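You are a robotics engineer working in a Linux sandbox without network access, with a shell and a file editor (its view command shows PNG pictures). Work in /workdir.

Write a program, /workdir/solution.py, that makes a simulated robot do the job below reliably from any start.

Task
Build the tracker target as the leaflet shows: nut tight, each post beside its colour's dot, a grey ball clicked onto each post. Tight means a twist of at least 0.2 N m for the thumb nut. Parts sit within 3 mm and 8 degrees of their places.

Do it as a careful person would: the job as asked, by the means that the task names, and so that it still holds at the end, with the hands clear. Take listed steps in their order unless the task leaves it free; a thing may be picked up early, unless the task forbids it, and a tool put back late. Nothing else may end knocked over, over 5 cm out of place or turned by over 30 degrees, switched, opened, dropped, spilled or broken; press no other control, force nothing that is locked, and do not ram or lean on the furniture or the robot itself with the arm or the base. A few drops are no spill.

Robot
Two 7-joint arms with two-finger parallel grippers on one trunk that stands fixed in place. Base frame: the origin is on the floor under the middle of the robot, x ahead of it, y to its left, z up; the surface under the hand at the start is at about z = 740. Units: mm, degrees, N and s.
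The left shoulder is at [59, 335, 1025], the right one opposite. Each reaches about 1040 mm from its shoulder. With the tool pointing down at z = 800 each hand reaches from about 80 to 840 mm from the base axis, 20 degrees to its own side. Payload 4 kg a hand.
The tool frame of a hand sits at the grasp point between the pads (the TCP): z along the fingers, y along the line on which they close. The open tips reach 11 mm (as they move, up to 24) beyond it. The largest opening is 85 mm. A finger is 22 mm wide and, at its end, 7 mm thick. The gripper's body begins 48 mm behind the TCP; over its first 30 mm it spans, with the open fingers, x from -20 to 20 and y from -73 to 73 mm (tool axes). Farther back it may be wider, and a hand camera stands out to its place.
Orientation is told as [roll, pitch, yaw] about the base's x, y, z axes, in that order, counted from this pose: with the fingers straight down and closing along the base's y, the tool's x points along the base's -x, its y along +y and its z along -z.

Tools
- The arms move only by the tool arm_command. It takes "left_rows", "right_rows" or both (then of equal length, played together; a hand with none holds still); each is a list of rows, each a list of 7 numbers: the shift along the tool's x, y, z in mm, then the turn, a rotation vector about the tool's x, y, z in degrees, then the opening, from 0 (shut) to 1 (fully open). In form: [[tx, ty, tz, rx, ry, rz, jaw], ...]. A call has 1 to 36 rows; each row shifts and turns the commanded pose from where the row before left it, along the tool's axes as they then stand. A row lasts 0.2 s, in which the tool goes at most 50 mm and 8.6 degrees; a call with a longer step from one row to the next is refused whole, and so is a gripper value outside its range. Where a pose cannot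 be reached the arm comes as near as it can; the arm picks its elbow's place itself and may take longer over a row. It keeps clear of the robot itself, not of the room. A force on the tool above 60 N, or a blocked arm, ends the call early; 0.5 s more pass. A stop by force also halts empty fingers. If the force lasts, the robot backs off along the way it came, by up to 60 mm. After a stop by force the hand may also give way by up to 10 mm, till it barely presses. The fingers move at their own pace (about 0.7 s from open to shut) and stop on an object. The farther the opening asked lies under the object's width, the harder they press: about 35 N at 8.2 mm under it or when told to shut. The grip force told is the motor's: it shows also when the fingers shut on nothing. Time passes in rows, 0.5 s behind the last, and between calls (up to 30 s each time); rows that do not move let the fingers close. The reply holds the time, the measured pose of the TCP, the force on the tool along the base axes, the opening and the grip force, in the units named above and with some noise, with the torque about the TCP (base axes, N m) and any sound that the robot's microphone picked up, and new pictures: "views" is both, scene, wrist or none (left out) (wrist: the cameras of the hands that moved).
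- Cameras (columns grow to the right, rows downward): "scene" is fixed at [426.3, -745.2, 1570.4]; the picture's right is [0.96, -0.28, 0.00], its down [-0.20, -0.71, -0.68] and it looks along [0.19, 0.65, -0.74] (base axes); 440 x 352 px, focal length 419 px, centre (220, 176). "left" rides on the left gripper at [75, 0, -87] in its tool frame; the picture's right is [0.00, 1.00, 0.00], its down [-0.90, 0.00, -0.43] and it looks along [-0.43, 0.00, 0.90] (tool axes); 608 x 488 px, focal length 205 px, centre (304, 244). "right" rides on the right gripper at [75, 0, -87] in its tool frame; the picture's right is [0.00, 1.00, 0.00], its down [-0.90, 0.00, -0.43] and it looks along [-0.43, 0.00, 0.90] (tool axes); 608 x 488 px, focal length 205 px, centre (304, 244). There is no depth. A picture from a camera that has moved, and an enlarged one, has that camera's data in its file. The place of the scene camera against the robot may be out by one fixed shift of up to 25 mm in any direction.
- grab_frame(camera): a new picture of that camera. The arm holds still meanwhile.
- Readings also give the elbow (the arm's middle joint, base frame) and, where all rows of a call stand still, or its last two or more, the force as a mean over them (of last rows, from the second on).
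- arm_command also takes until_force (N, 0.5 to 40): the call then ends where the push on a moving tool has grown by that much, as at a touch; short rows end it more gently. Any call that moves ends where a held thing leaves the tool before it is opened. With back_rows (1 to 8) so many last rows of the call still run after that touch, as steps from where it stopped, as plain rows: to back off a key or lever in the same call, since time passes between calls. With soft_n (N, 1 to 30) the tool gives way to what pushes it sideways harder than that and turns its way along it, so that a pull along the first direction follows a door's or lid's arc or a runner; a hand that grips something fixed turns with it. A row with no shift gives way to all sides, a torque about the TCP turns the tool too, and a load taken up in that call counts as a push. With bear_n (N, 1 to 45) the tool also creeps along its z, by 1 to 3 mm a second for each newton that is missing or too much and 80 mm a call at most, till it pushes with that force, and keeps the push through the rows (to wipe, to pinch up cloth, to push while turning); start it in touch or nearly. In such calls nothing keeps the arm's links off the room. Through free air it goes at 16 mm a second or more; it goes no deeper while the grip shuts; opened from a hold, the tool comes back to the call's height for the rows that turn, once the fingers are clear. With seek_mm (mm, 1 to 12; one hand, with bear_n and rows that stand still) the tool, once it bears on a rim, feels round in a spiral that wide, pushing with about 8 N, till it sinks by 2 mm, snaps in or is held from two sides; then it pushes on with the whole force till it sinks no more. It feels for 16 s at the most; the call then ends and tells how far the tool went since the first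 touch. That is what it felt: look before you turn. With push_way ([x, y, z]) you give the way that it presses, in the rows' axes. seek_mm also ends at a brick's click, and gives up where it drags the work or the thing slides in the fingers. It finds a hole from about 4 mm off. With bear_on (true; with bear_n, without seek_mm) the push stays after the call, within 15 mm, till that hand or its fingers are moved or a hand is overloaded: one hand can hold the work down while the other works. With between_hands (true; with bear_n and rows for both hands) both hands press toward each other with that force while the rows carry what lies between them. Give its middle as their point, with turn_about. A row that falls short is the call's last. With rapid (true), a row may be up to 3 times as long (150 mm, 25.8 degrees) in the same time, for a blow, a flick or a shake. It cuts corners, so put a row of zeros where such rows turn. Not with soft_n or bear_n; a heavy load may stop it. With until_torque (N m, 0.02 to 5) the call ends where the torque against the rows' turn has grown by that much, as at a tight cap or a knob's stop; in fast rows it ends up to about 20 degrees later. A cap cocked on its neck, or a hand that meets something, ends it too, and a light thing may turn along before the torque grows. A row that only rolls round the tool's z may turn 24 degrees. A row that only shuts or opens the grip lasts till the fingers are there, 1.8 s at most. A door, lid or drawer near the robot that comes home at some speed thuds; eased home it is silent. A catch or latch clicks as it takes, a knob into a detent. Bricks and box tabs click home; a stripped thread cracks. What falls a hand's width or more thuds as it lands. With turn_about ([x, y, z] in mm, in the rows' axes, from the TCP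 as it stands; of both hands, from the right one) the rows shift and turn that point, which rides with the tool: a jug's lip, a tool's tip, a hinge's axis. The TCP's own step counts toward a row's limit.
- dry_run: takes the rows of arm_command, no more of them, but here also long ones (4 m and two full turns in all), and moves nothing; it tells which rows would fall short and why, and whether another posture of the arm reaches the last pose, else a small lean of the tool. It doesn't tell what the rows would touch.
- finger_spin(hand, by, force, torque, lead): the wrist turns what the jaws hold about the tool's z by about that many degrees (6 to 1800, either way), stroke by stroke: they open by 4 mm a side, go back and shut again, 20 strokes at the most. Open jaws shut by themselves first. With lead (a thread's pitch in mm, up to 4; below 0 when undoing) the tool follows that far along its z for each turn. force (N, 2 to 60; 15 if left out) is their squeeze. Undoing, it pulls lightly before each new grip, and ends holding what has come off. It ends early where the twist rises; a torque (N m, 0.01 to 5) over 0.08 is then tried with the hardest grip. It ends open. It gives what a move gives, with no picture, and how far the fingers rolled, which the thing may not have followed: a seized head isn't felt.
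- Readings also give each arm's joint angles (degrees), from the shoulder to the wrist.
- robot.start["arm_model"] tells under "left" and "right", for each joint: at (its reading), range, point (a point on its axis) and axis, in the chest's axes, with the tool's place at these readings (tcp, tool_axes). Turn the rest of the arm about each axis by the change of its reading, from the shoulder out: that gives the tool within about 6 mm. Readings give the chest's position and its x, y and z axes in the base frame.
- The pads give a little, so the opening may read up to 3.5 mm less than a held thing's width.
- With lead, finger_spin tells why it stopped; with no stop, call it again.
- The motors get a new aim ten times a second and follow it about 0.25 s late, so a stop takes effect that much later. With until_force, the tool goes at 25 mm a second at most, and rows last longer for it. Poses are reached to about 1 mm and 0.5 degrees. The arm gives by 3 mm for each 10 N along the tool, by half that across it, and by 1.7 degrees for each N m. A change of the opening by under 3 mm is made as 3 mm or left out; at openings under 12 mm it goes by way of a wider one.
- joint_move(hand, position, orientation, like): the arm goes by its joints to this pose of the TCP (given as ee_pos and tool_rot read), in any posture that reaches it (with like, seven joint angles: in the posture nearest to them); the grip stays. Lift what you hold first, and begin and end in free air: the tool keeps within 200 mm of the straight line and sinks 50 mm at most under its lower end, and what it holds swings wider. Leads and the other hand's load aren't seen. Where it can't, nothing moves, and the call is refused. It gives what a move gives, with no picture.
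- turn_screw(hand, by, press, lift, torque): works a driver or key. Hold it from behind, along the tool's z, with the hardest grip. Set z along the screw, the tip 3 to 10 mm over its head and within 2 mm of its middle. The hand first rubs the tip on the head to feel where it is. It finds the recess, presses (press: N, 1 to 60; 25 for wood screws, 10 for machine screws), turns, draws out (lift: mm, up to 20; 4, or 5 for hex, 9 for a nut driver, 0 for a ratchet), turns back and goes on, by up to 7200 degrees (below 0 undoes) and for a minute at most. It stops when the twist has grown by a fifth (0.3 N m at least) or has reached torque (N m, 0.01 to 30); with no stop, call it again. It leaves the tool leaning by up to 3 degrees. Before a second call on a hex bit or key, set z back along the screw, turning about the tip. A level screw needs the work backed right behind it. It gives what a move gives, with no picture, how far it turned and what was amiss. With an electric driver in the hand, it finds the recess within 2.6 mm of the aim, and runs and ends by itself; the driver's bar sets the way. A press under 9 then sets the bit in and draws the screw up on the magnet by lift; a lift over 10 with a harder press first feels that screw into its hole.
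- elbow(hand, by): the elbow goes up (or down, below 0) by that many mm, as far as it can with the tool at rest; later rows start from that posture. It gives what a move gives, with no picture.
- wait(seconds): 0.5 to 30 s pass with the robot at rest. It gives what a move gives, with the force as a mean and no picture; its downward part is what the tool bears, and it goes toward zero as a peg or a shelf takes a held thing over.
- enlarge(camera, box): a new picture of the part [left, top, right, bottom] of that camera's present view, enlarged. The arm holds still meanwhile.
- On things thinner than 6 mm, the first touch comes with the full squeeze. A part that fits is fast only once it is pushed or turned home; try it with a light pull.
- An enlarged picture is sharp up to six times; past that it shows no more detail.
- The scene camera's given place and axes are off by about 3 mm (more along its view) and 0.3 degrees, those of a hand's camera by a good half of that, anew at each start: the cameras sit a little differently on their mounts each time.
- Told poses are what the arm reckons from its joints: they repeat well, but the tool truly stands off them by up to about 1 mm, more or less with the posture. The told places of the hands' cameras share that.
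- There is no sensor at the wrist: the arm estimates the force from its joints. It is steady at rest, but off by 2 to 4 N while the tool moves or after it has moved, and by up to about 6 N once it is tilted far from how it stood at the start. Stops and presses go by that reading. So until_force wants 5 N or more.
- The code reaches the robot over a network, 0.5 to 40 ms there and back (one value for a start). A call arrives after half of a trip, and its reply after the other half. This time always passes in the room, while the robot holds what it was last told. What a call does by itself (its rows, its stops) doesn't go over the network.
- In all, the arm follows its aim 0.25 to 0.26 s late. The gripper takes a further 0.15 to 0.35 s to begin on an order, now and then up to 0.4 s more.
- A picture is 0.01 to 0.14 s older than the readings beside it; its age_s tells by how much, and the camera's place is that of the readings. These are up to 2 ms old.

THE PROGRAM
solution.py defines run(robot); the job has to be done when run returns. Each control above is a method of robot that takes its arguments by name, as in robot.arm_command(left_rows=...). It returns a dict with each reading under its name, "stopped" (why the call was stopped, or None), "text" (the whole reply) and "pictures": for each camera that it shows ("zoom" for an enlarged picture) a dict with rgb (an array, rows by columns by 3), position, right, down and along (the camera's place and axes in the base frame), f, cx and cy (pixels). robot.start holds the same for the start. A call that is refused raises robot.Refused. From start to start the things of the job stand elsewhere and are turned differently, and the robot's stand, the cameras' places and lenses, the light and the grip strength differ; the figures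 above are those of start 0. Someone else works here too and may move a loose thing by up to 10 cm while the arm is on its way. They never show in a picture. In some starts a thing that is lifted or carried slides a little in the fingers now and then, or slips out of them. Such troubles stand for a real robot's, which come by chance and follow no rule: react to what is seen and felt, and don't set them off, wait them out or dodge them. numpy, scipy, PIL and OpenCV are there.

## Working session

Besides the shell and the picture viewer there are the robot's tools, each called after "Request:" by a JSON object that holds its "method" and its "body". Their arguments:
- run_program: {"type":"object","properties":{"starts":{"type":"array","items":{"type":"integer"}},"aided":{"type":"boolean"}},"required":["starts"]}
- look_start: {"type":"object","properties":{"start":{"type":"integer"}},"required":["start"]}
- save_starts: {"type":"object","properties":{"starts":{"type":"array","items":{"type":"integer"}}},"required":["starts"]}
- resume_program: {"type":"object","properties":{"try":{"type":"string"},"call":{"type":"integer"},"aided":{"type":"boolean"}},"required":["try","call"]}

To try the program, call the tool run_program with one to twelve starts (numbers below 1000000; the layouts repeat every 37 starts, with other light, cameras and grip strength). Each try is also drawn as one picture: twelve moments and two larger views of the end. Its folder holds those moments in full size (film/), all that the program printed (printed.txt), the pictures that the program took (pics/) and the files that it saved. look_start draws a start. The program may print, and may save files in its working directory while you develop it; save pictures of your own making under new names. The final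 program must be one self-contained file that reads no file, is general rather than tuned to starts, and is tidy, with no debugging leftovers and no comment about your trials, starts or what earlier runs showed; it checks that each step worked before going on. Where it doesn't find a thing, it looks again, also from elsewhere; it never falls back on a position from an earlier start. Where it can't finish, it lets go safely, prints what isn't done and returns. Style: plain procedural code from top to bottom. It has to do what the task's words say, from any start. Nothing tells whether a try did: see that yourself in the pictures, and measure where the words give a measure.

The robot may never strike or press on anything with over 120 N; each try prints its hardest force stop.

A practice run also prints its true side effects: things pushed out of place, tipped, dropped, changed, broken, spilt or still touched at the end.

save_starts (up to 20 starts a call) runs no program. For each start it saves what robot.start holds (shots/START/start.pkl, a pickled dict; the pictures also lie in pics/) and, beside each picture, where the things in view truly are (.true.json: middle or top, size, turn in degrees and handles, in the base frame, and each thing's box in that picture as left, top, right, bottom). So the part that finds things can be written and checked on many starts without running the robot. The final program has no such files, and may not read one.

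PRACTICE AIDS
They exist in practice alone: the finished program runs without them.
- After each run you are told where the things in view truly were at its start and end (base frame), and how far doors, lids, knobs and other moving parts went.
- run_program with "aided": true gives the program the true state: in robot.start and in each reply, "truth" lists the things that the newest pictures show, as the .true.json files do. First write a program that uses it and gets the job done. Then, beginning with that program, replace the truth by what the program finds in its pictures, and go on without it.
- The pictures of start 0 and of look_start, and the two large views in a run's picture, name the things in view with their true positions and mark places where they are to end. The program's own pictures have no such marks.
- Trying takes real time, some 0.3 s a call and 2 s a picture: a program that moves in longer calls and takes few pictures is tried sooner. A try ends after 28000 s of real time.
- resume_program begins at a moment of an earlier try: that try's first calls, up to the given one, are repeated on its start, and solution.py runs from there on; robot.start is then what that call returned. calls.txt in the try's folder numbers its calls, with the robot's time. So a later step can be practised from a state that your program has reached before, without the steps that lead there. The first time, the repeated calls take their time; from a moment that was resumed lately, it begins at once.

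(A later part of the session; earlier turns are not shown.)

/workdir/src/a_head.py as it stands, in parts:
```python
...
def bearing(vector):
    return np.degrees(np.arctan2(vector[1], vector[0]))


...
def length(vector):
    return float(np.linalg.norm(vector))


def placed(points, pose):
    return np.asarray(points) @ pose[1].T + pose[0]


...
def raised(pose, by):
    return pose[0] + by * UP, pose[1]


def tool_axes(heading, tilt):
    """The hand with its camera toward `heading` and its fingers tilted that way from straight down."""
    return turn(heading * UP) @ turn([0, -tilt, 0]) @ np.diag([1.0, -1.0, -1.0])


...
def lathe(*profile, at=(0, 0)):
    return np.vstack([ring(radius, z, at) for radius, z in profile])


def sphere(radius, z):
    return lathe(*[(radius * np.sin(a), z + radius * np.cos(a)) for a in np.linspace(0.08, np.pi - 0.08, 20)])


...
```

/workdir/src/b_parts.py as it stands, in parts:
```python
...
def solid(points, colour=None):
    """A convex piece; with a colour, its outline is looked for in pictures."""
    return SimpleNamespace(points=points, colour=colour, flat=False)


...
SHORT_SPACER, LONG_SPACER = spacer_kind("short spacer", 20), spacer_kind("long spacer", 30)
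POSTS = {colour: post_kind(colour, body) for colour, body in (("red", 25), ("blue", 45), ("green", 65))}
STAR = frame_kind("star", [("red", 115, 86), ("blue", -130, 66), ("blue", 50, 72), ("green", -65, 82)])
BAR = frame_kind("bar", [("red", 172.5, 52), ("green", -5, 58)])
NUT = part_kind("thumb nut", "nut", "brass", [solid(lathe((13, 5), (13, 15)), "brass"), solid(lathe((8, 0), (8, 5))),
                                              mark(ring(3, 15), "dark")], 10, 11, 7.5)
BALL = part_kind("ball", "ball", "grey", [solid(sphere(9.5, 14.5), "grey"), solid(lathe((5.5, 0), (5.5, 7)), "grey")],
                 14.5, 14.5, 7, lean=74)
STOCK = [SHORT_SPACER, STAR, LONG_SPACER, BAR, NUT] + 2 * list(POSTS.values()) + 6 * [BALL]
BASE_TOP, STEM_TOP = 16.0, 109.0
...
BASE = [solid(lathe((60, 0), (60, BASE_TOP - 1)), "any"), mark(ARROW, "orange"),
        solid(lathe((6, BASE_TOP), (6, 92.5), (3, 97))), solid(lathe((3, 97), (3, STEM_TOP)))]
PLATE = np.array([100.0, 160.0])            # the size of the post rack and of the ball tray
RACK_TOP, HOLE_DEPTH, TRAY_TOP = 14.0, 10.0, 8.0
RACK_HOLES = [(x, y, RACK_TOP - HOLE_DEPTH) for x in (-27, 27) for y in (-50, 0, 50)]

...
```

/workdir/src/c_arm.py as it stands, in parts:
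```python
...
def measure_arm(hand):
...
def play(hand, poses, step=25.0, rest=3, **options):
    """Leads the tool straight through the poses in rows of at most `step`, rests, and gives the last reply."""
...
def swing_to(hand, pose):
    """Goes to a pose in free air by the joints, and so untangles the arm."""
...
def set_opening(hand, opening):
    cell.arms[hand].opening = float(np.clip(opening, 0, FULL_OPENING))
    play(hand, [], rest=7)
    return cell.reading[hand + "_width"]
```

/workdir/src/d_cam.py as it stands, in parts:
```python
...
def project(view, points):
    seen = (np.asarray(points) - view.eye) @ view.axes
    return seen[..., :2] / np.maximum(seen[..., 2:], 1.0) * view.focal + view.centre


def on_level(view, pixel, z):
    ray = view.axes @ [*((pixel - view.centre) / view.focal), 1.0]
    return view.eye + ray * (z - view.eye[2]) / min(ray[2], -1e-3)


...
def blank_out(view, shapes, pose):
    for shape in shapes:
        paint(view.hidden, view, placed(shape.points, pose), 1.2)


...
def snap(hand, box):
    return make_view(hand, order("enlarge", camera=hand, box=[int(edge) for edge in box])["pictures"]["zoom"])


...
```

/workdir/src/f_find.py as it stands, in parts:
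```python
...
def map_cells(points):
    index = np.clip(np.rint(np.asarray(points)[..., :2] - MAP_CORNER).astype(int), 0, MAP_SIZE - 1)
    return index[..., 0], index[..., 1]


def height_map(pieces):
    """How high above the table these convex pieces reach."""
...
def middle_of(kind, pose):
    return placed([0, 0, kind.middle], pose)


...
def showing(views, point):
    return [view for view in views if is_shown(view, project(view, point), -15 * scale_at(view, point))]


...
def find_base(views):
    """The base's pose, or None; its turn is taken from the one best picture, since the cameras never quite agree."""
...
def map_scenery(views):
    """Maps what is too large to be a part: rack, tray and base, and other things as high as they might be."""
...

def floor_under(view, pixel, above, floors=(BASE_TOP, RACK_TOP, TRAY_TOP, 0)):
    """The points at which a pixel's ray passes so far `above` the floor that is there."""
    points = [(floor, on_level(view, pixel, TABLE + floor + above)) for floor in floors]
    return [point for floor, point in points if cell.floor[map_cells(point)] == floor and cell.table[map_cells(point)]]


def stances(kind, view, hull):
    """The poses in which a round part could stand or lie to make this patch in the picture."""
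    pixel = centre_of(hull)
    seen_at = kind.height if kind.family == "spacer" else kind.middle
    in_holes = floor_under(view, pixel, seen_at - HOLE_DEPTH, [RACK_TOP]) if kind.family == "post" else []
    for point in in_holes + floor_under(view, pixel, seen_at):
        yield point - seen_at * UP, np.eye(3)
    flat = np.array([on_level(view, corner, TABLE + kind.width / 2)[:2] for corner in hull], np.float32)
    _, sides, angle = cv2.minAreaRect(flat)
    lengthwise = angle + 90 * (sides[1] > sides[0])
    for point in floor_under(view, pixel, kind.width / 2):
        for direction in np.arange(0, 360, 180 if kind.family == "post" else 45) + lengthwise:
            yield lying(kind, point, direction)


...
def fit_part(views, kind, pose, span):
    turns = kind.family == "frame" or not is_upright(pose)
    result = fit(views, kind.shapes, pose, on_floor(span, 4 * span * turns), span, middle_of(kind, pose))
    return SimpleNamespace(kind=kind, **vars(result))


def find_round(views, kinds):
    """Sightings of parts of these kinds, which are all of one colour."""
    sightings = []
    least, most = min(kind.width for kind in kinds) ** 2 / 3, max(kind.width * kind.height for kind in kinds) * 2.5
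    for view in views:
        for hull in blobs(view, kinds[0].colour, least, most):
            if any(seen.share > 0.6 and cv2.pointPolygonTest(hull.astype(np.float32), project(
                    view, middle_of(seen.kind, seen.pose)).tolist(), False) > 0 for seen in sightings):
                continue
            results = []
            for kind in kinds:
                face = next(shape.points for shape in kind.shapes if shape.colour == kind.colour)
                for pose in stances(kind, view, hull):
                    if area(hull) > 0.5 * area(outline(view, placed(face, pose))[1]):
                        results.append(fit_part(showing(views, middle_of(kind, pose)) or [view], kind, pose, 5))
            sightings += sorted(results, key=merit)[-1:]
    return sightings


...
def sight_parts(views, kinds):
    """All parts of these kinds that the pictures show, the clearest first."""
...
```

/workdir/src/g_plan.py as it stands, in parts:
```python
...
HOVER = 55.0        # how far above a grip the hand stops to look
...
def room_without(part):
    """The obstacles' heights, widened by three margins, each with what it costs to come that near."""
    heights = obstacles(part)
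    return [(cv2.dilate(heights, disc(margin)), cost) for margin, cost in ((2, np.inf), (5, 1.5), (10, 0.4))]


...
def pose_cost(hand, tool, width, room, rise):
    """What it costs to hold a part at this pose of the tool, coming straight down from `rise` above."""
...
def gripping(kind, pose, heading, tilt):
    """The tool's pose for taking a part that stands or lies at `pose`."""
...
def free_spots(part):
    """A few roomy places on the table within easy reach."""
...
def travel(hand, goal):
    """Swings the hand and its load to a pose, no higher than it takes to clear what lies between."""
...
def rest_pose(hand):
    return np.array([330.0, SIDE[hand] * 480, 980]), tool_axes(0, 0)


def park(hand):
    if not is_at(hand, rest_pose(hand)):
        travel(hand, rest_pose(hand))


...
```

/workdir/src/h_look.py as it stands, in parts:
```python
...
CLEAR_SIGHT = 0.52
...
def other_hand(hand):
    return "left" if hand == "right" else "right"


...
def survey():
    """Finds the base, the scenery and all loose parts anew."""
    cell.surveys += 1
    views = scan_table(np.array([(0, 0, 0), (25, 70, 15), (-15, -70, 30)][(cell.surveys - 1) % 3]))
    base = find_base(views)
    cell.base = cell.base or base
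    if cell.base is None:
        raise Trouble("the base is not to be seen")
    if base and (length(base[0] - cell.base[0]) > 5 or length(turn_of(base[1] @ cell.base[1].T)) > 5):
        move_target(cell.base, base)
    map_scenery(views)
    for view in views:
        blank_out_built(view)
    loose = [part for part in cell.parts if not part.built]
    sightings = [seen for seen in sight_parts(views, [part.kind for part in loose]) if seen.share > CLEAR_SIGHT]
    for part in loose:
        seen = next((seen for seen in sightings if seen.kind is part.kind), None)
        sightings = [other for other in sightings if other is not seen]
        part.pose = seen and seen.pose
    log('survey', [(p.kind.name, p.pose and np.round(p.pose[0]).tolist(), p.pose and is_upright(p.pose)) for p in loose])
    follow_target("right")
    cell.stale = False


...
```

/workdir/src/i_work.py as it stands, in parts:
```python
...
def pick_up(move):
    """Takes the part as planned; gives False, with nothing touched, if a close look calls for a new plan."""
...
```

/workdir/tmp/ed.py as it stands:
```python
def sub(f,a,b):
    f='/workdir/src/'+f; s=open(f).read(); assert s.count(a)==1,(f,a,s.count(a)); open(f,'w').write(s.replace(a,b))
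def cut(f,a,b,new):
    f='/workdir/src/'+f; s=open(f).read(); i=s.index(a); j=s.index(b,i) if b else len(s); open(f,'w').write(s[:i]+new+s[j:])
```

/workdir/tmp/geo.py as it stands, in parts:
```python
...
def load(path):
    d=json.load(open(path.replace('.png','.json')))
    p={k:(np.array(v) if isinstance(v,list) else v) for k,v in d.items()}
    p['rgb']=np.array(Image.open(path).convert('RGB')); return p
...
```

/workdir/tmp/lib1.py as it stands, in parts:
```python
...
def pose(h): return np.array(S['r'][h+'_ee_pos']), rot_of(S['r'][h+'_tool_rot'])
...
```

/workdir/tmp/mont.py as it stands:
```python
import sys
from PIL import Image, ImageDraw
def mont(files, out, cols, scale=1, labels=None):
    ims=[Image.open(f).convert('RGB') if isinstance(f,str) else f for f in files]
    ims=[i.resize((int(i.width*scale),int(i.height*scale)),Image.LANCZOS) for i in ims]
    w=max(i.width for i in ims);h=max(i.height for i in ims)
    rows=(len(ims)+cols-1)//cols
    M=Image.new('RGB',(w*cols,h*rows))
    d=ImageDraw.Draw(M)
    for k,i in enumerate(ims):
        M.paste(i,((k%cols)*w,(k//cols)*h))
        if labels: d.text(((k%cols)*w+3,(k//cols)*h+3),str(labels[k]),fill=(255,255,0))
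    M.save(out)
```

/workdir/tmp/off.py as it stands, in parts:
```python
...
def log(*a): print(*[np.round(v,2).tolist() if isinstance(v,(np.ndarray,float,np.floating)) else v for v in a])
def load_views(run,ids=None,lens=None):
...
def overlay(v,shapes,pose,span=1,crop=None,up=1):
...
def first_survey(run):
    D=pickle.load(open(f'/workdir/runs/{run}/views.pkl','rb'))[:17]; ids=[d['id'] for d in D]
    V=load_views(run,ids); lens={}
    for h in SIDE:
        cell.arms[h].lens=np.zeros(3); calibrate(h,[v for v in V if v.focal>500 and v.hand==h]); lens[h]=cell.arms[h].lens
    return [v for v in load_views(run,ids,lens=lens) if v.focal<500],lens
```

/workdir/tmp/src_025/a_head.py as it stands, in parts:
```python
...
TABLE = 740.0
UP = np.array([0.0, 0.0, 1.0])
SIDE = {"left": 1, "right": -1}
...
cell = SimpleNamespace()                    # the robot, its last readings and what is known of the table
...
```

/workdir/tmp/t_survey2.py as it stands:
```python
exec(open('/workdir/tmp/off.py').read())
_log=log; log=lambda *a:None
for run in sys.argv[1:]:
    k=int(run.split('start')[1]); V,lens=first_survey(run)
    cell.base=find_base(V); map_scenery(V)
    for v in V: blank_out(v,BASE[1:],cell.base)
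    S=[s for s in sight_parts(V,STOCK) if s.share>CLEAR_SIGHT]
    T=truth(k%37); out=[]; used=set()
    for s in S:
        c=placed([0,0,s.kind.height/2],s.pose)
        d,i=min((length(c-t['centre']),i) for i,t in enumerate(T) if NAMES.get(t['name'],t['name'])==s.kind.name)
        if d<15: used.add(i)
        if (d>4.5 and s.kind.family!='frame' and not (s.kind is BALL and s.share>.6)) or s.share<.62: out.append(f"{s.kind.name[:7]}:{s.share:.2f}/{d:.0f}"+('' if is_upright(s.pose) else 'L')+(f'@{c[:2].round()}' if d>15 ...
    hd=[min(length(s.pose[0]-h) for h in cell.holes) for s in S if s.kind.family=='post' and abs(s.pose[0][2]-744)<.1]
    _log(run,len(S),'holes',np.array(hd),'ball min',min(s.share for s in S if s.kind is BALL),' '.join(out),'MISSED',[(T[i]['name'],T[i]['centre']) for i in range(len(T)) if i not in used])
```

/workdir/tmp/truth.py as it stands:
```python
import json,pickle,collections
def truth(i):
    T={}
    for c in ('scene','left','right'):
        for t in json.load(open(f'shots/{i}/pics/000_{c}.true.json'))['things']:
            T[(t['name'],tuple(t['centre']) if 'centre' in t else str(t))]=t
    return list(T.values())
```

View /workdir/tmp/a.png

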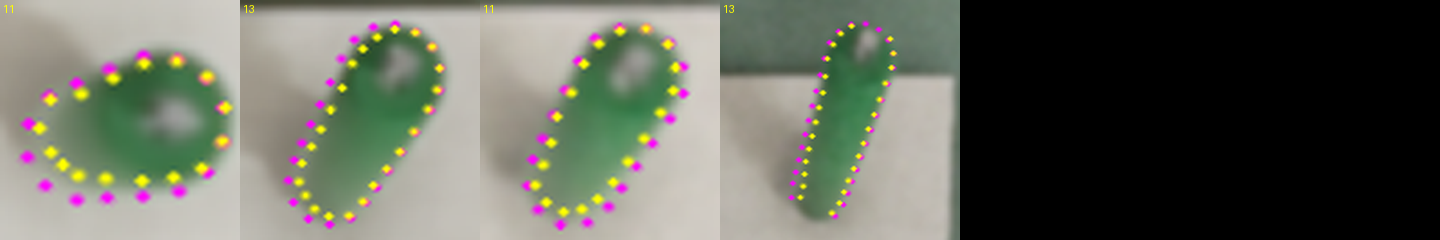

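```bash
cd /workdir; python - <<'E'
import sys; sys.path.insert(0,'tmp')
from ed import *
cut('f_find.py','def floor_under','def stances','''def floor_under(view, pixel, above):
    """The points at which a pixel's ray passes so far `above` the floor that is there."""
    for floor in (BASE_TOP, RACK_TOP, TRAY_TOP, 0):
        point = on_level(view, pixel, TABLE + floor + above)
        if cell.floor[map_cells(point)] == floor and cell.table[map_cells(point)]:
            yield point


''')
sub('f_find.py','''    in_holes = floor_under(view, pixel, seen_at - HOLE_DEPTH, [RACK_TOP]) if kind.family == "post" else []
    for point in in_holes + floor_under(view, pixel, seen_at):
''','''    for point in floor_under(view, pixel, seen_at):
''')
sub('f_find.py','''    """Sightings of parts of these kinds, which are all of one colour."""
    sightings = []
''','''    """Sightings of parts of these kinds, which are all of one colour; posts are first looked for in the rack's holes."""
    sightings = [fit_part(seen_by, kind, (hole, np.eye(3)), 4) for kind in kinds if kind.family == "post"
                 for hole in cell.holes if (seen_by := showing(views, hole + kind.middle * UP))]
''')
sub('b_parts.py','''RACK_TOP, HOLE_DEPTH, TRAY_TOP = 14.0, 10.0, 8.0
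RACK_HOLES = [(x, y, RACK_TOP - HOLE_DEPTH) for''','''RACK_TOP, TRAY_TOP = 14.0, 8.0
RACK_HOLES = [(x, y, RACK_TOP - 10) for''')
E
sed -i 's/ or s.share<.62: out/ or s.share<.66: out/' tmp/t_survey2.py
python tmp/t_survey2.py $(ls runs | grep -E "^025") 024_start1 024_start10 024_start11 > tmp/o1.txt & python tmp/t_survey2.py 024_start{16,2,3,4,5,6,7,8,9} > tmp/o2.txt; wait; cat tmp/o1.txt tmp/o2.txt | cut -c1-200
cat > tmp/t1.py <<'E'
exec(open('/workdir/tmp/off.py').read())
run='025_start53'
D=pickle.load(open(f'/workdir/runs/{run}/views.pkl','rb')); ids=[d['id'] for d in D if 270<d['id']<303]
V=load_views(run,ids); cell.base=find_base(V); map_scenery(V)
for s in sight_parts(V,list(POSTS.values())): log(s.kind.name,s.pose[0],s.share)
v=load_views(run,[310])[0]
for s in sight_parts([v],[POSTS['blue']]): log('close',s.kind.name,s.pose[0],s.share)
E
python tmp/t1.py
```

```text
025_start38 17 holes [1.05, 1.17, 1.61, 1.0] ball min 0.93  MISSED []
025_start40 17 holes [0.87, 0.67, 0.67, 1.74] ball min 0.83  MISSED []
025_start41 17 holes [1.9, 1.57, 0.7, 1.36] ball min 0.77  MISSED []
025_start43 18 holes [1.22, 0.55, 0.89, 0.87] ball min 0.68  MISSED []
025_start48 19 holes [1.91, 1.79, 1.89, 1.79] ball min 0.9 short s:0.55/429L@[619.  29.] short s:0.53/473L@[620. -17.] MISSED []
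025_start53 17 holes [1.65, 1.84, 1.09, 3.21] ball min 0.79  MISSED []
024_start1 18 holes [1.52, 1.66, 2.23, 1.51] ball min 0.52 ball:0.52/105L@[ 825. -312.] MISSED []
024_start10 22 holes [1.95, 1.21, 1.87, 1.29] ball min 0.53 ball:0.61/477L@[237.  82.] ball:0.57/344L@[239. -88.] short s:0.56/198L@[ 667. -132.] ball:0.53/639L@[238. 266.] MISSED []
024_start11 17 holes [1.63, 1.72, 1.21, 1.68] ball min 0.9  MISSED []
024_start16 17 holes [1.97, 1.58, 2.58, 1.35] ball min 0.79  MISSED []
024_start2 19 holes [1.89, 1.8, 2.19, 1.85] ball min 0.59 ball:0.62/508L@[239. 267.] ball:0.59/262L@[238. -83.] MISSED []
024_start3 17 holes [1.39, 1.3, 1.33, 1.55] ball min 0.8  MISSED []
024_start4 18 holes [1.75, 1.63, 1.51, 1.8] ball min 0.81 short s:0.54/216L@[604.  28.] MISSED []
024_start5 19 holes [1.57, 1.52, 1.53, 1.93] ball min 0.86 short s:0.57/163L@[667. -39.] short s:0.52/195L@[667. -71.] MISSED []
024_start6 17 holes [1.36, 1.52, 1.58, 1.98] ball min 0.7  MISSED []
024_start7 20 holes [1.81, 1.14, 1.86, 1.08] ball min 0.55 ball:0.65/5L ball:0.61/601L@[237. 291.] ball:0.56/404L@[239. -83.] ball:0.55/584L@[240. 267.] MISSED []
024_start8 20 holes [1.98, 1.36, 0.95, 2.36] ball min 0.59 ball:0.65/255L@[793.  67.] ball:0.63/286L@[ 239. -271.] ball:0.59/636L@[238. 278.] MISSED []
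024_start9 19 holes [1.64, 2.01, 2.03, 1.77] ball min 0.62 ball:0.62/707L@[239. 480.] short s:0.54/126L@[669.  26.] MISSED []
base 0.8
green post [587.5, 404.63, 744.0] 0.78
red post [559.85, 214.69, 746.0] 0.94
green post [587.05, 303.96, 744.0] 0.72
blue post [538.19, 341.67, 754.0] 0.78
blue post [535.28, 13.56, 756.0] 0.31
red post [545.28, 124.31, 740.0] 0.31
close blue post [538.73, 341.9, 754.0] 0.78
```

```bash
cd /workdir; cat > tmp/t1.py <<'E'
exec(open('/workdir/tmp/off.py').read())
ims=[];lab=[]
for run,ps in (('024_start8',[(793,67),(239,-271)]),('024_start1',[(825,-312)]),('024_start7',[(237,291),None]),('024_start5',[(667,-39)])):
    V,lens=first_survey(run); cell.base=find_base(V); map_scenery(V)
    for v in V: blank_out(v,BASE[1:],cell.base)
    S=sight_parts(V,[BALL,SHORT_SPACER,LONG_SPACER])
    for p in ps:
        s=min(S,key=lambda s:length(middle_of(s.kind,s.pose)[:2]-p)) if p else min([s for s in S if s.kind is BALL and s.pose[0][0]>300 and s.share>.52],key=lambda s:s.share)
        W=showing(V,middle_of(s.kind,s.pose)); log(run,s.kind.name,s.pose[0],s.share,s.hits,len(W))
        for v in W[:3]:
            big=[solid(sphere(25,10))]+list(s.kind.shapes)
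            im=overlay(v,s.kind.shapes,s.pose,1,up=2); c=project(v,middle_of(s.kind,s.pose))*2
            ims.append(im.crop([int(x) for x in (*(c-110),*(c+110))])); lab.append(f'{run[4:]} {v.id}')
mont(ims,'tmp/a.png',6,1,lab)
E
python tmp/t1.py | grep -v ^base
```

```text
024_start8 ball [784.84, 59.47, 745.5] 0.65 32.5 2
024_start8 ball [239.04, -259.09, 745.5] 0.63 9.47 2
024_start1 ball [834.11, -304.62, 745.5] 0.52 19.81 3
024_start7 ball [229.1, 282.74, 745.5] 0.61 6.66 2
024_start7 ball [613.62, 459.91, 740.0] 0.56 46.19 5
024_start5 short spacer [676.92, -38.3, 767.0] 0.57 31.89 2
```

View /workdir/tmp/a.png

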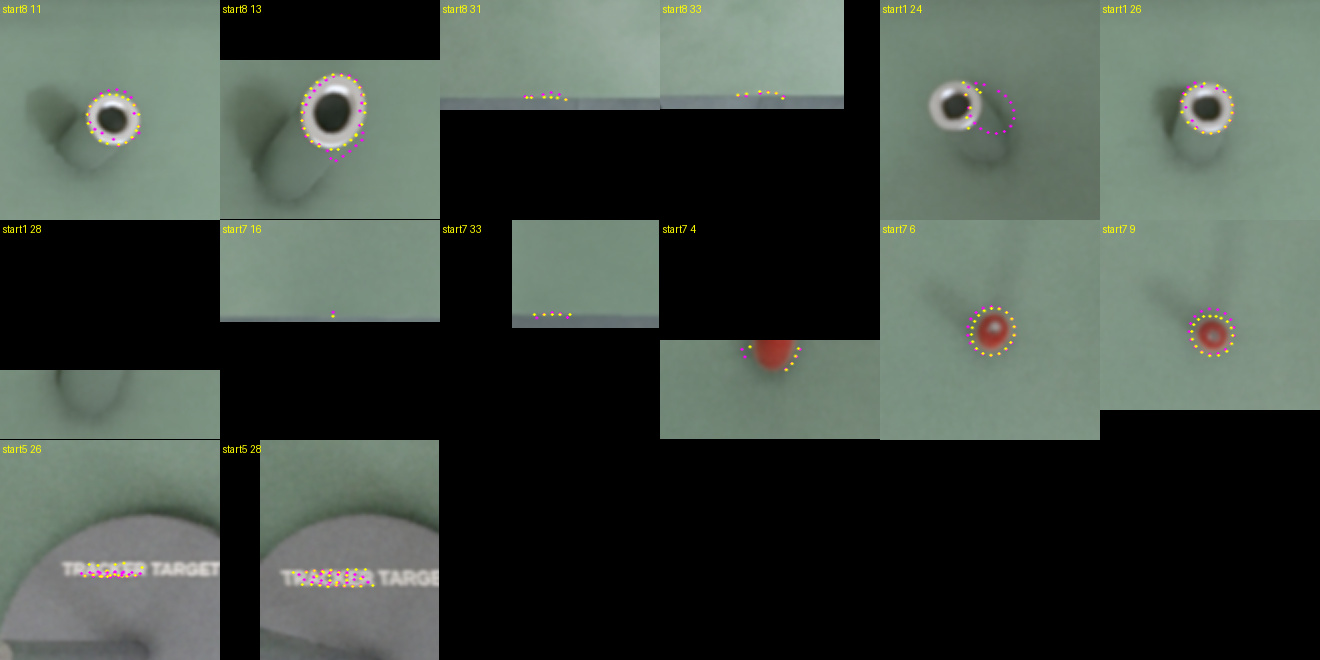

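```bash
cd /workdir; for r in runs/0{14,23,24,25}_*; do [ -f $r/log.txt ] || continue; awk -v r=$r '/^PLAN/{ if(w){print "    next:",substr($0,1,110); w=0}; p=$0} /left the tool|no longer/{ if ($0 ~ /left the tool/) {print r, substr($0,1,62), "| was", substr(p,6,60)}; if ($0 ~ /no longer/) w=1}' $r/log.txt; done; grep -h "left the tool" runs/025*/log.txt | sed 's/.*STOP:/STOP:/' | cut -c1-160
```

```text
runs/014_start2   71 arm_c l 129.4 [748.5, 109.8, 889.5] -44.1 10.1 F [-1.3, 0 | was star on the stem [768.26, 138.75, 740.0] left 0.14 -45 10 Tr
    next: PLAN star on the stem [759.08, 126.46, 740.0] left 0.05 -30 10 True [624.39, -44.36, 776.0]
runs/024_start5   74 arm_c l 155.8 [757.2, 214.1, 842.5] -8.5 9.8 F [-0.1, -0. | was star on the stem [775.59, 280.31, 740.0] left 0.03 0 10 True
    next: PLAN star on the stem [766.62, 243.42, 740.0] left 0.01 0 5 True [624.04, -45.09, 776.0]
runs/024_start5   311 arm_c l 875.3 [610.2, 200.5, 891.6] -19.2 5.1 F [-0.9, 1 | was blue post on the star [582.27, 255.83, 744.0] left 0.0 -15 5
    next: PLAN blue post on the star [492.72, 83.66, 746.0] left 4.55 -42.71 5 False [451.85, 283.75, 746.0]
runs/025_start43   123 arm_c r 242.3 [783.1, -107.8, 1025.5] 44.2 19.8 F [-1.4, | was bar on the stem [838.25, -270.78, 740.0] right 3.21 -41.87 2
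    next: PLAN bar on the stem [786.87, -115.09, 740.0] right 1.23 -5.71 20 True [674.36, -44.34, 822.0]
runs/025_start48   50 arm_c l 100.4 [574.0, 116.6, 880.2] -35.9 34.9 F [0.0, 0. | was short spacer on the stem [512.21, 443.77, 740.0] left 2.86 0
    next: PLAN short spacer on the stem [585.7, 140.0, 740.0] left 2.2 -15 35 True [575.61, 6.7, 756.0]
runs/025_start48   141 arm_c r 315.8 [565.3, -228.4, 872.4] 18.2 -0.1 F [1.3, - | was long spacer on the stem [457.29, -440.23, 740.0] right 0.05 
    next: PLAN long spacer on the stem [565.33, -233.78, 748.0] right 0.04 15 10 True [575.61, 6.7, 792.0]
runs/025_start53   70 arm_c l 136.3 [699.9, 262.1, 884.6] -8.9 9.8 F [0.9, -1.3 | was star on the stem [700.25, 262.04, 740.0] left 0.02 351.05 10
    next: PLAN star on the stem [701.09, 262.08, 740.0] left 0.02 350.99 10 True [574.08, 55.45, 776.0]
runs/025_start53   270 arm_c l 728.6 [551.7, 319.8, 887.6] -2.7 4.8 F [1.3, -1. | was blue post on the star [533.05, 354.06, 744.0] left 0.0 0 5 T
    next: PLAN blue post on the star [539.02, 339.26, 744.0] left 0.0 0 5 True [620.7, 110.32, 780.0]
STOP:stopped in row 4 (right hand): the held thing left the tool; the commanded pose is now the measured one', 'heard: thud']
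STOP:stopped in row 9 (left hand): the held thing left the tool; the commanded pose is now the measured one', 'heard: thud']
STOP:stopped in row 1 (right hand): the held thing left the tool; the commanded pose is now the measured one']
STOP:stopped in row 3 (left hand): the held thing left the tool; the commanded pose is now the measured one']
STOP:stopped in row 5 (left hand): the held thing left the tool; the commanded pose is now the measured one']
```

```bash
cd /workdir; python - <<'E'
import sys; sys.path.insert(0,'tmp')
from ed import *
sub('h_look.py','if seen.share > CLEAR_SIGHT]','\n                 if seen.share > CLEAR_SIGHT and seen.hits > 12]')
E
sed -i 's/for part in loose\]) $/for part in loose])/' src/h_look.py
cat > tmp/drop1.py <<'E'

def begin(robot):
    cell.robot, cell.reading = robot, robot.start
    cell.arms = {hand: measure_arm(hand) for hand in SIDE}
    cell.parts = [SimpleNamespace(kind=kind, pose=None, built=False) for kind in STOCK]
    cell.base, cell.floor, cell.surveys, cell.stale = None, None, 0, True
    for hand in SIDE: swing_to(hand, rest_pose(hand))
    survey()
def drop(kind, where, tip, height, k=0):
    part = [p for p in cell.parts if p.kind is kind and p.pose][0]
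    spot = np.array(where, float) if where is not None else free_spots(part)[k]
    hand = 'left' if part.pose[0][1] > 0 else 'right'
    room = room_without(part)
    cands = [(pose_cost(hand, gripping(kind, part.pose, h, t), kind.width, room, HOVER) + abs(t - (35 if tip else 5)) / 20, h, t) for t in range(0, 45, 5)
             for h in (bearing(part.pose[1][:, 0]) + np.arange(22.5, 360, 45) if kind.family == 'frame' else range(-180, 180, 15))]
    c, h, t = min(cands)
    if not pick_up(SimpleNamespace(hand=hand, part=part, heading=h, tilt=t)): return
    arm = cell.arms[hand]
    axes = tool_axes(bearing(spot - arm.shoulder) if kind.family != 'frame' else h, t - tip)
    travel(hand, (spot + height * UP - axes @ middle_of(kind, arm.hold), axes))
    arm.load = None; set_opening(hand, 60); play(hand, [raised(arm.aim, 60)])
    cell.floor = np.maximum(cell.floor, height_map([placed(lathe((30, 0), (30, 20)), (spot, np.eye(3)))]))
    log('DROPPED', kind.name, spot)
def run(robot):
    begin(robot)
    b = cell.base[0]
    for args in ((SHORT_SPACER, None, 65, 45), (LONG_SPACER, None, 65, 45, 2), (NUT, None, 65, 60, 2), (BAR, b + [-70, -290, 0], 0, 45), (STAR, b + [-75, 40, 0], 0, 50)):
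        try: drop(*args)
        except Exception as e: log('FAILED', args[0].name, repr(e))
    survey()
    for y in (-250, -100, 50, 200):
        h = 'left' if y > 0 else 'right'; park(other_hand(h)); travel(h, (np.array([480, y, 900.]), tool_axes(0, 5))); snap(h, (64, 30, 544, 415))
    robot.grab_frame(camera='scene')
E
tmp/mk.sh tmp/drop1.py; grep -n -A1 "sightings = \[seen for seen in sight_parts" src/h_look.py
```

```text
1470 solution.py
63:    sightings = [seen for seen in sight_parts(views, [part.kind for part in loose])
64-                 if seen.share > CLEAR_SIGHT and seen.hits > 12]
```

Request:
{"method": "run_program", "body": {"starts": [4,6,10,24], "aided": true}}

```text
start 4: the program ran to its end; ended at 341 s after 141 calls; force stops 0; side effects: none; picture: runs/027_start4/film.png
truly, at the start (base frame, mm): short spacer middle [435.0, 161.0, 750.0], turned -177.0 degrees; four-armed star middle [743.0, 302.0, 748.0], turned -78.0 degrees; long spacer middle [445.0, 48.0, 755.0], turned 145.0 degrees; two-armed bar middle [729.0, -31.0, 748.0], turned -172.0 degrees; long post middle [587.0, 355.0, 784.0], turned -90.0 degrees; medium post middle [533.0, 305.0, 774.0], turned -90.0 degrees; short post middle [625.0, 168.0, 760.0], turned 62.0 degrees; medium post middle [587.0, 305.0, 774.0], turned -90.0 degrees; long post middle [587.0, 255.0, 784.0], turned -90.0 degrees; short post middle [533.0, 415.0, 760.0], turned 48.0 degrees; thumb nut middle [669.0, -157.0, 747.0], turned -6.0 degrees; marker ball middle [427.0, -170.0, 752.0], turned 28.0 degrees; marker ball middle [381.0, -237.0, 752.0], turned 120.0 degrees; marker ball middle [423.0, -364.0, 752.0], turned -57.0 degrees; marker ball middle [653.0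, -203.0, 752.0], turned 145.0 degrees; marker ball middle [563.0, -288.0, 760.0], turned 80.0 degrees
truly, at the end (base frame, mm): short spacer middle [457.0, 118.0, 750.0], turned 133.0 degrees; four-armed star middle [503.0, 48.0, 766.0], turned -78.0 degrees; long spacer middle [443.0, 34.0, 755.0], turned 156.0 degrees; two-armed bar middle [483.0, -294.0, 748.0], turned 169.0 degrees; long post middle [587.0, 355.0, 784.0], turned -90.0 degrees; medium post middle [533.0, 305.0, 774.0], turned -90.0 degrees; short post middle [625.0, 168.0, 760.0], turned 62.0 degrees; medium post middle [587.0, 305.0, 774.0], turned -90.0 degrees; long post middle [587.0, 255.0, 784.0], turned -90.0 degrees; short post middle [533.0, 415.0, 760.0], turned 48.0 degrees; thumb nut middle [552.0, -127.0, 752.0], turned -62.0 degrees; marker ball middle [427.0, -170.0, 752.0], turned 28.0 degrees; marker ball middle [381.0, -237.0, 752.0], turned 120.0 degrees; marker ball middle [423.0, -364.0, 752.0], turned -57.0 degrees; marker ball middle [653.0, -203.0, 752.0], turned 145.0 degrees; marker ball middle [563.0, -288.0, 760.0], turned 80.0 degrees

start 6: the program ran to its end; ended at 364 s after 152 calls; force stops 0; side effects: none; picture: runs/027_start6/film.png
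truly, at the start (base frame, mm): short spacer middle [524.0, 213.0, 750.0], turned -25.0 degrees; four-armed star middle [783.0, 264.0, 748.0], turned -83.0 degrees; long spacer middle [790.0, 133.0, 755.0], turned -2.0 degrees; two-armed bar middle [837.0, -273.0, 748.0], turned 116.0 degrees; long post middle [687.0, 305.0, 784.0], turned -90.0 degrees; medium post middle [633.0, 255.0, 774.0], turned -90.0 degrees; short post middle [542.0, 120.0, 760.0], turned 122.0 degrees; medium post middle [687.0, 255.0, 774.0], turned -90.0 degrees; long post middle [687.0, 205.0, 784.0], turned -90.0 degrees; short post middle [595.0, 271.0, 760.0], turned -126.0 degrees; thumb nut middle [533.0, -207.0, 747.0], turned 97.0 degrees; marker ball middle [465.0, -260.0, 752.0], turned -163.0 degrees; marker ball middle [425.0, -247.0, 752.0], turned -82.0 degrees; marker ball middle [575.0, -298.0, 752.0], turned 72.0 degrees; marker ball middle [687.0, -295.0, 760.0], turned -90.0 degrees; marker ball middle [644.0, -308.0, 760.0], turned -18.0 degrees
truly, at the end (base frame, mm): short spacer middle [457.0, 225.0, 750.0], turned -28.0 degrees; four-armed star middle [600.0, -3.0, 760.0], turned -84.0 degrees; long spacer middle [318.0, 540.0, 755.0], turned 13.0 degrees; two-armed bar middle [603.0, -342.0, 756.0], turned 87.0 degrees; long post middle [687.0, 305.0, 784.0], turned -90.0 degrees; medium post middle [633.0, 255.0, 774.0], turned -90.0 degrees; short post middle [542.0, 120.0, 760.0], turned 122.0 degrees; medium post middle [687.0, 255.0, 774.0], turned -90.0 degrees; long post middle [687.0, 205.0, 784.0], turned -90.0 degrees; short post middle [595.0, 271.0, 760.0], turned -126.0 degrees; thumb nut middle [566.0, -221.0, 752.0], turned -86.0 degrees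; marker ball middle [465.0, -260.0, 752.0], turned -163.0 degrees; marker ball middle [425.0, -247.0, 752.0], turned -82.0 degrees; marker ball middle [575.0, -298.0, 752.0], turned 72.0 degrees; marker ball middle [687.0, -295.0, 760.0], turned -90.0 degrees; marker ball middle [644.0, -307.0, 760.0], turned -18.0 degrees

start 10: the program ran to its end; ended at 368 s after 148 calls; force stops 0; side effects: none; picture: runs/027_start10/film.png
truly, at the start (base frame, mm): short spacer middle [551.0, 28.0, 750.0], turned 153.0 degrees; four-armed star middle [755.0, 73.0, 748.0], turned -81.0 degrees; long spacer middle [480.0, -16.0, 755.0], turned 124.0 degrees; two-armed bar middle [758.0, -262.0, 748.0], turned 80.0 degrees; long post middle [637.0, 205.0, 784.0], turned -90.0 degrees; medium post middle [583.0, 155.0, 774.0], turned -90.0 degrees; short post middle [494.0, 105.0, 760.0], turned 141.0 degrees; medium post middle [637.0, 155.0, 774.0], turned -90.0 degrees; long post middle [637.0, 105.0, 784.0], turned -90.0 degrees; short post middle [502.0, 281.0, 760.0], turned -163.0 degrees; thumb nut middle [648.0, -276.0, 747.0], turned -162.0 degrees; marker ball middle [493.0, -320.0, 752.0], turned -125.0 degrees; marker ball middle [626.0, -460.0, 760.0], turned 28.0 degrees; marker ball middle [583.0, -495.0, 760.0], turned -90.0 degrees; marker ball middle [589.0, -288.0, 752.0], turned 141.0 degrees; marker ball middle [694.0, -350.0, 752.0], turned -142.0 degrees
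truly, at the end (base frame, mm): short spacer middle [455.0, 19.0, 750.0], turned -89.0 degrees; four-armed star middle [551.0, -102.0, 760.0], turned -82.0 degrees; long spacer middle [528.0, -199.0, 750.0], turned 94.0 degrees; two-armed bar middle [553.0, -432.0, 755.0], turned 90.0 degrees; long post middle [637.0, 205.0, 784.0], turned -90.0 degrees; medium post middle [583.0, 155.0, 774.0], turned -90.0 degrees; short post middle [494.0, 105.0, 760.0], turned 141.0 degrees; medium post middle [637.0, 155.0, 774.0], turned -90.0 degrees; long post middle [637.0, 105.0, 784.0], turned -90.0 degrees; short post middle [502.0, 281.0, 760.0], turned -163.0 degrees; thumb nut middle [514.0, -90.0, 752.0], turned -70.0 degrees; marker ball middle [493.0, -320.0, 752.0], turned -125.0 degrees; marker ball middle [626.0, -460.0, 760.0], turned 28.0 degrees; marker ball middle [583.0, -495.0, 760.0], turned -90.0 degrees; marker ball middle [589.0, -288.0, 752.0], turned 141.0 degrees; marker ball middle [694.0, -350.0, 752.0], turned -142.0 degrees

start 24: the program ran to its end; ended at 390 s after 156 calls; force stops 0; side effects: none; picture: runs/027_start24/film.png
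truly, at the start (base frame, mm): short spacer middle [712.0, 66.0, 750.0], turned -79.0 degrees; four-armed star middle [726.0, 254.0, 748.0], turned 20.0 degrees; long spacer middle [627.0, -96.0, 755.0], turned -39.0 degrees; two-armed bar middle [453.0, -69.0, 748.0], turned -177.0 degrees; long post middle [587.0, 355.0, 784.0], turned -90.0 degrees; medium post middle [533.0, 305.0, 774.0], turned -90.0 degrees; short post middle [401.0, 264.0, 760.0], turned 42.0 degrees; medium post middle [587.0, 305.0, 774.0], turned -90.0 degrees; long post middle [587.0, 255.0, 784.0], turned -90.0 degrees; short post middle [381.0, 356.0, 760.0], turned 150.0 degrees; thumb nut middle [701.0, 21.0, 747.0], turned -13.0 degrees; marker ball middle [476.0, -186.0, 752.0], turned 32.0 degrees; marker ball middle [456.0, -332.0, 752.0], turned 135.0 degrees; marker ball middle [476.0, -419.0, 752.0], turned -162.0 degrees; marker ball middle [587.0, -245.0, 760.0], turned -90.0 degrees; marker ball middle [515.0, -310.0, 760.0], turned 122.0 degrees
truly, at the end (base frame, mm): short spacer middle [492.0, 40.0, 750.0], turned 155.0 degrees; four-armed star middle [497.0, 50.0, 768.0], turned 19.0 degrees; long spacer middle [577.0, -151.0, 750.0], turned -75.0 degrees; two-armed bar middle [482.0, -280.0, 748.0], turned 11.0 degrees; long post middle [587.0, 355.0, 784.0], turned -90.0 degrees; medium post middle [533.0, 305.0, 774.0], turned -90.0 degrees; short post middle [401.0, 264.0, 760.0], turned 42.0 degrees; medium post middle [587.0, 305.0, 774.0], turned -90.0 degrees; long post middle [587.0, 255.0, 784.0], turned -90.0 degrees; short post middle [381.0, 356.0, 760.0], turned 150.0 degrees; thumb nut middle [713.0, 25.0, 747.0], turned 22.0 degrees; marker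 ball middle [476.0, -186.0, 752.0], turned 32.0 degrees; marker ball middle [456.0, -332.0, 752.0], turned 135.0 degrees; marker ball middle [476.0, -419.0, 752.0], turned -162.0 degrees; marker ball middle [587.0, -245.0, 760.0], turned -90.0 degrees; marker ball middle [526.0, -313.0, 760.0], turned 109.0 degrees
```

```bash
cd /workdir; ls; wc -l src/*; cat tmp/mk.sh; ls runs | tail -20
```

```text
__pycache__
pics
runs
shots
solution.py
src
start0
tmp
  100 src/a_head.py
  103 src/b_parts.py
  114 src/c_arm.py
  105 src/d_cam.py
  105 src/e_fit.py
  216 src/f_find.py
  227 src/g_plan.py
  180 src/h_look.py
  253 src/i_work.py
 1403 total
#!/bin/bash
# usage: mk.sh runfile  -> dev build with logging
cd /workdir; cat src/[a-y]_*.py tmp/devlog.py "$@" > solution.py; python -m py_compile solution.py && wc -l solution.py
024_start16
024_start2
024_start3
024_start4
024_start5
024_start6
024_start7
024_start8
024_start9
025_start38
025_start40
025_start41
025_start43
025_start48
025_start53
026_start43
027_start10
027_start24
027_start4
027_start6
```

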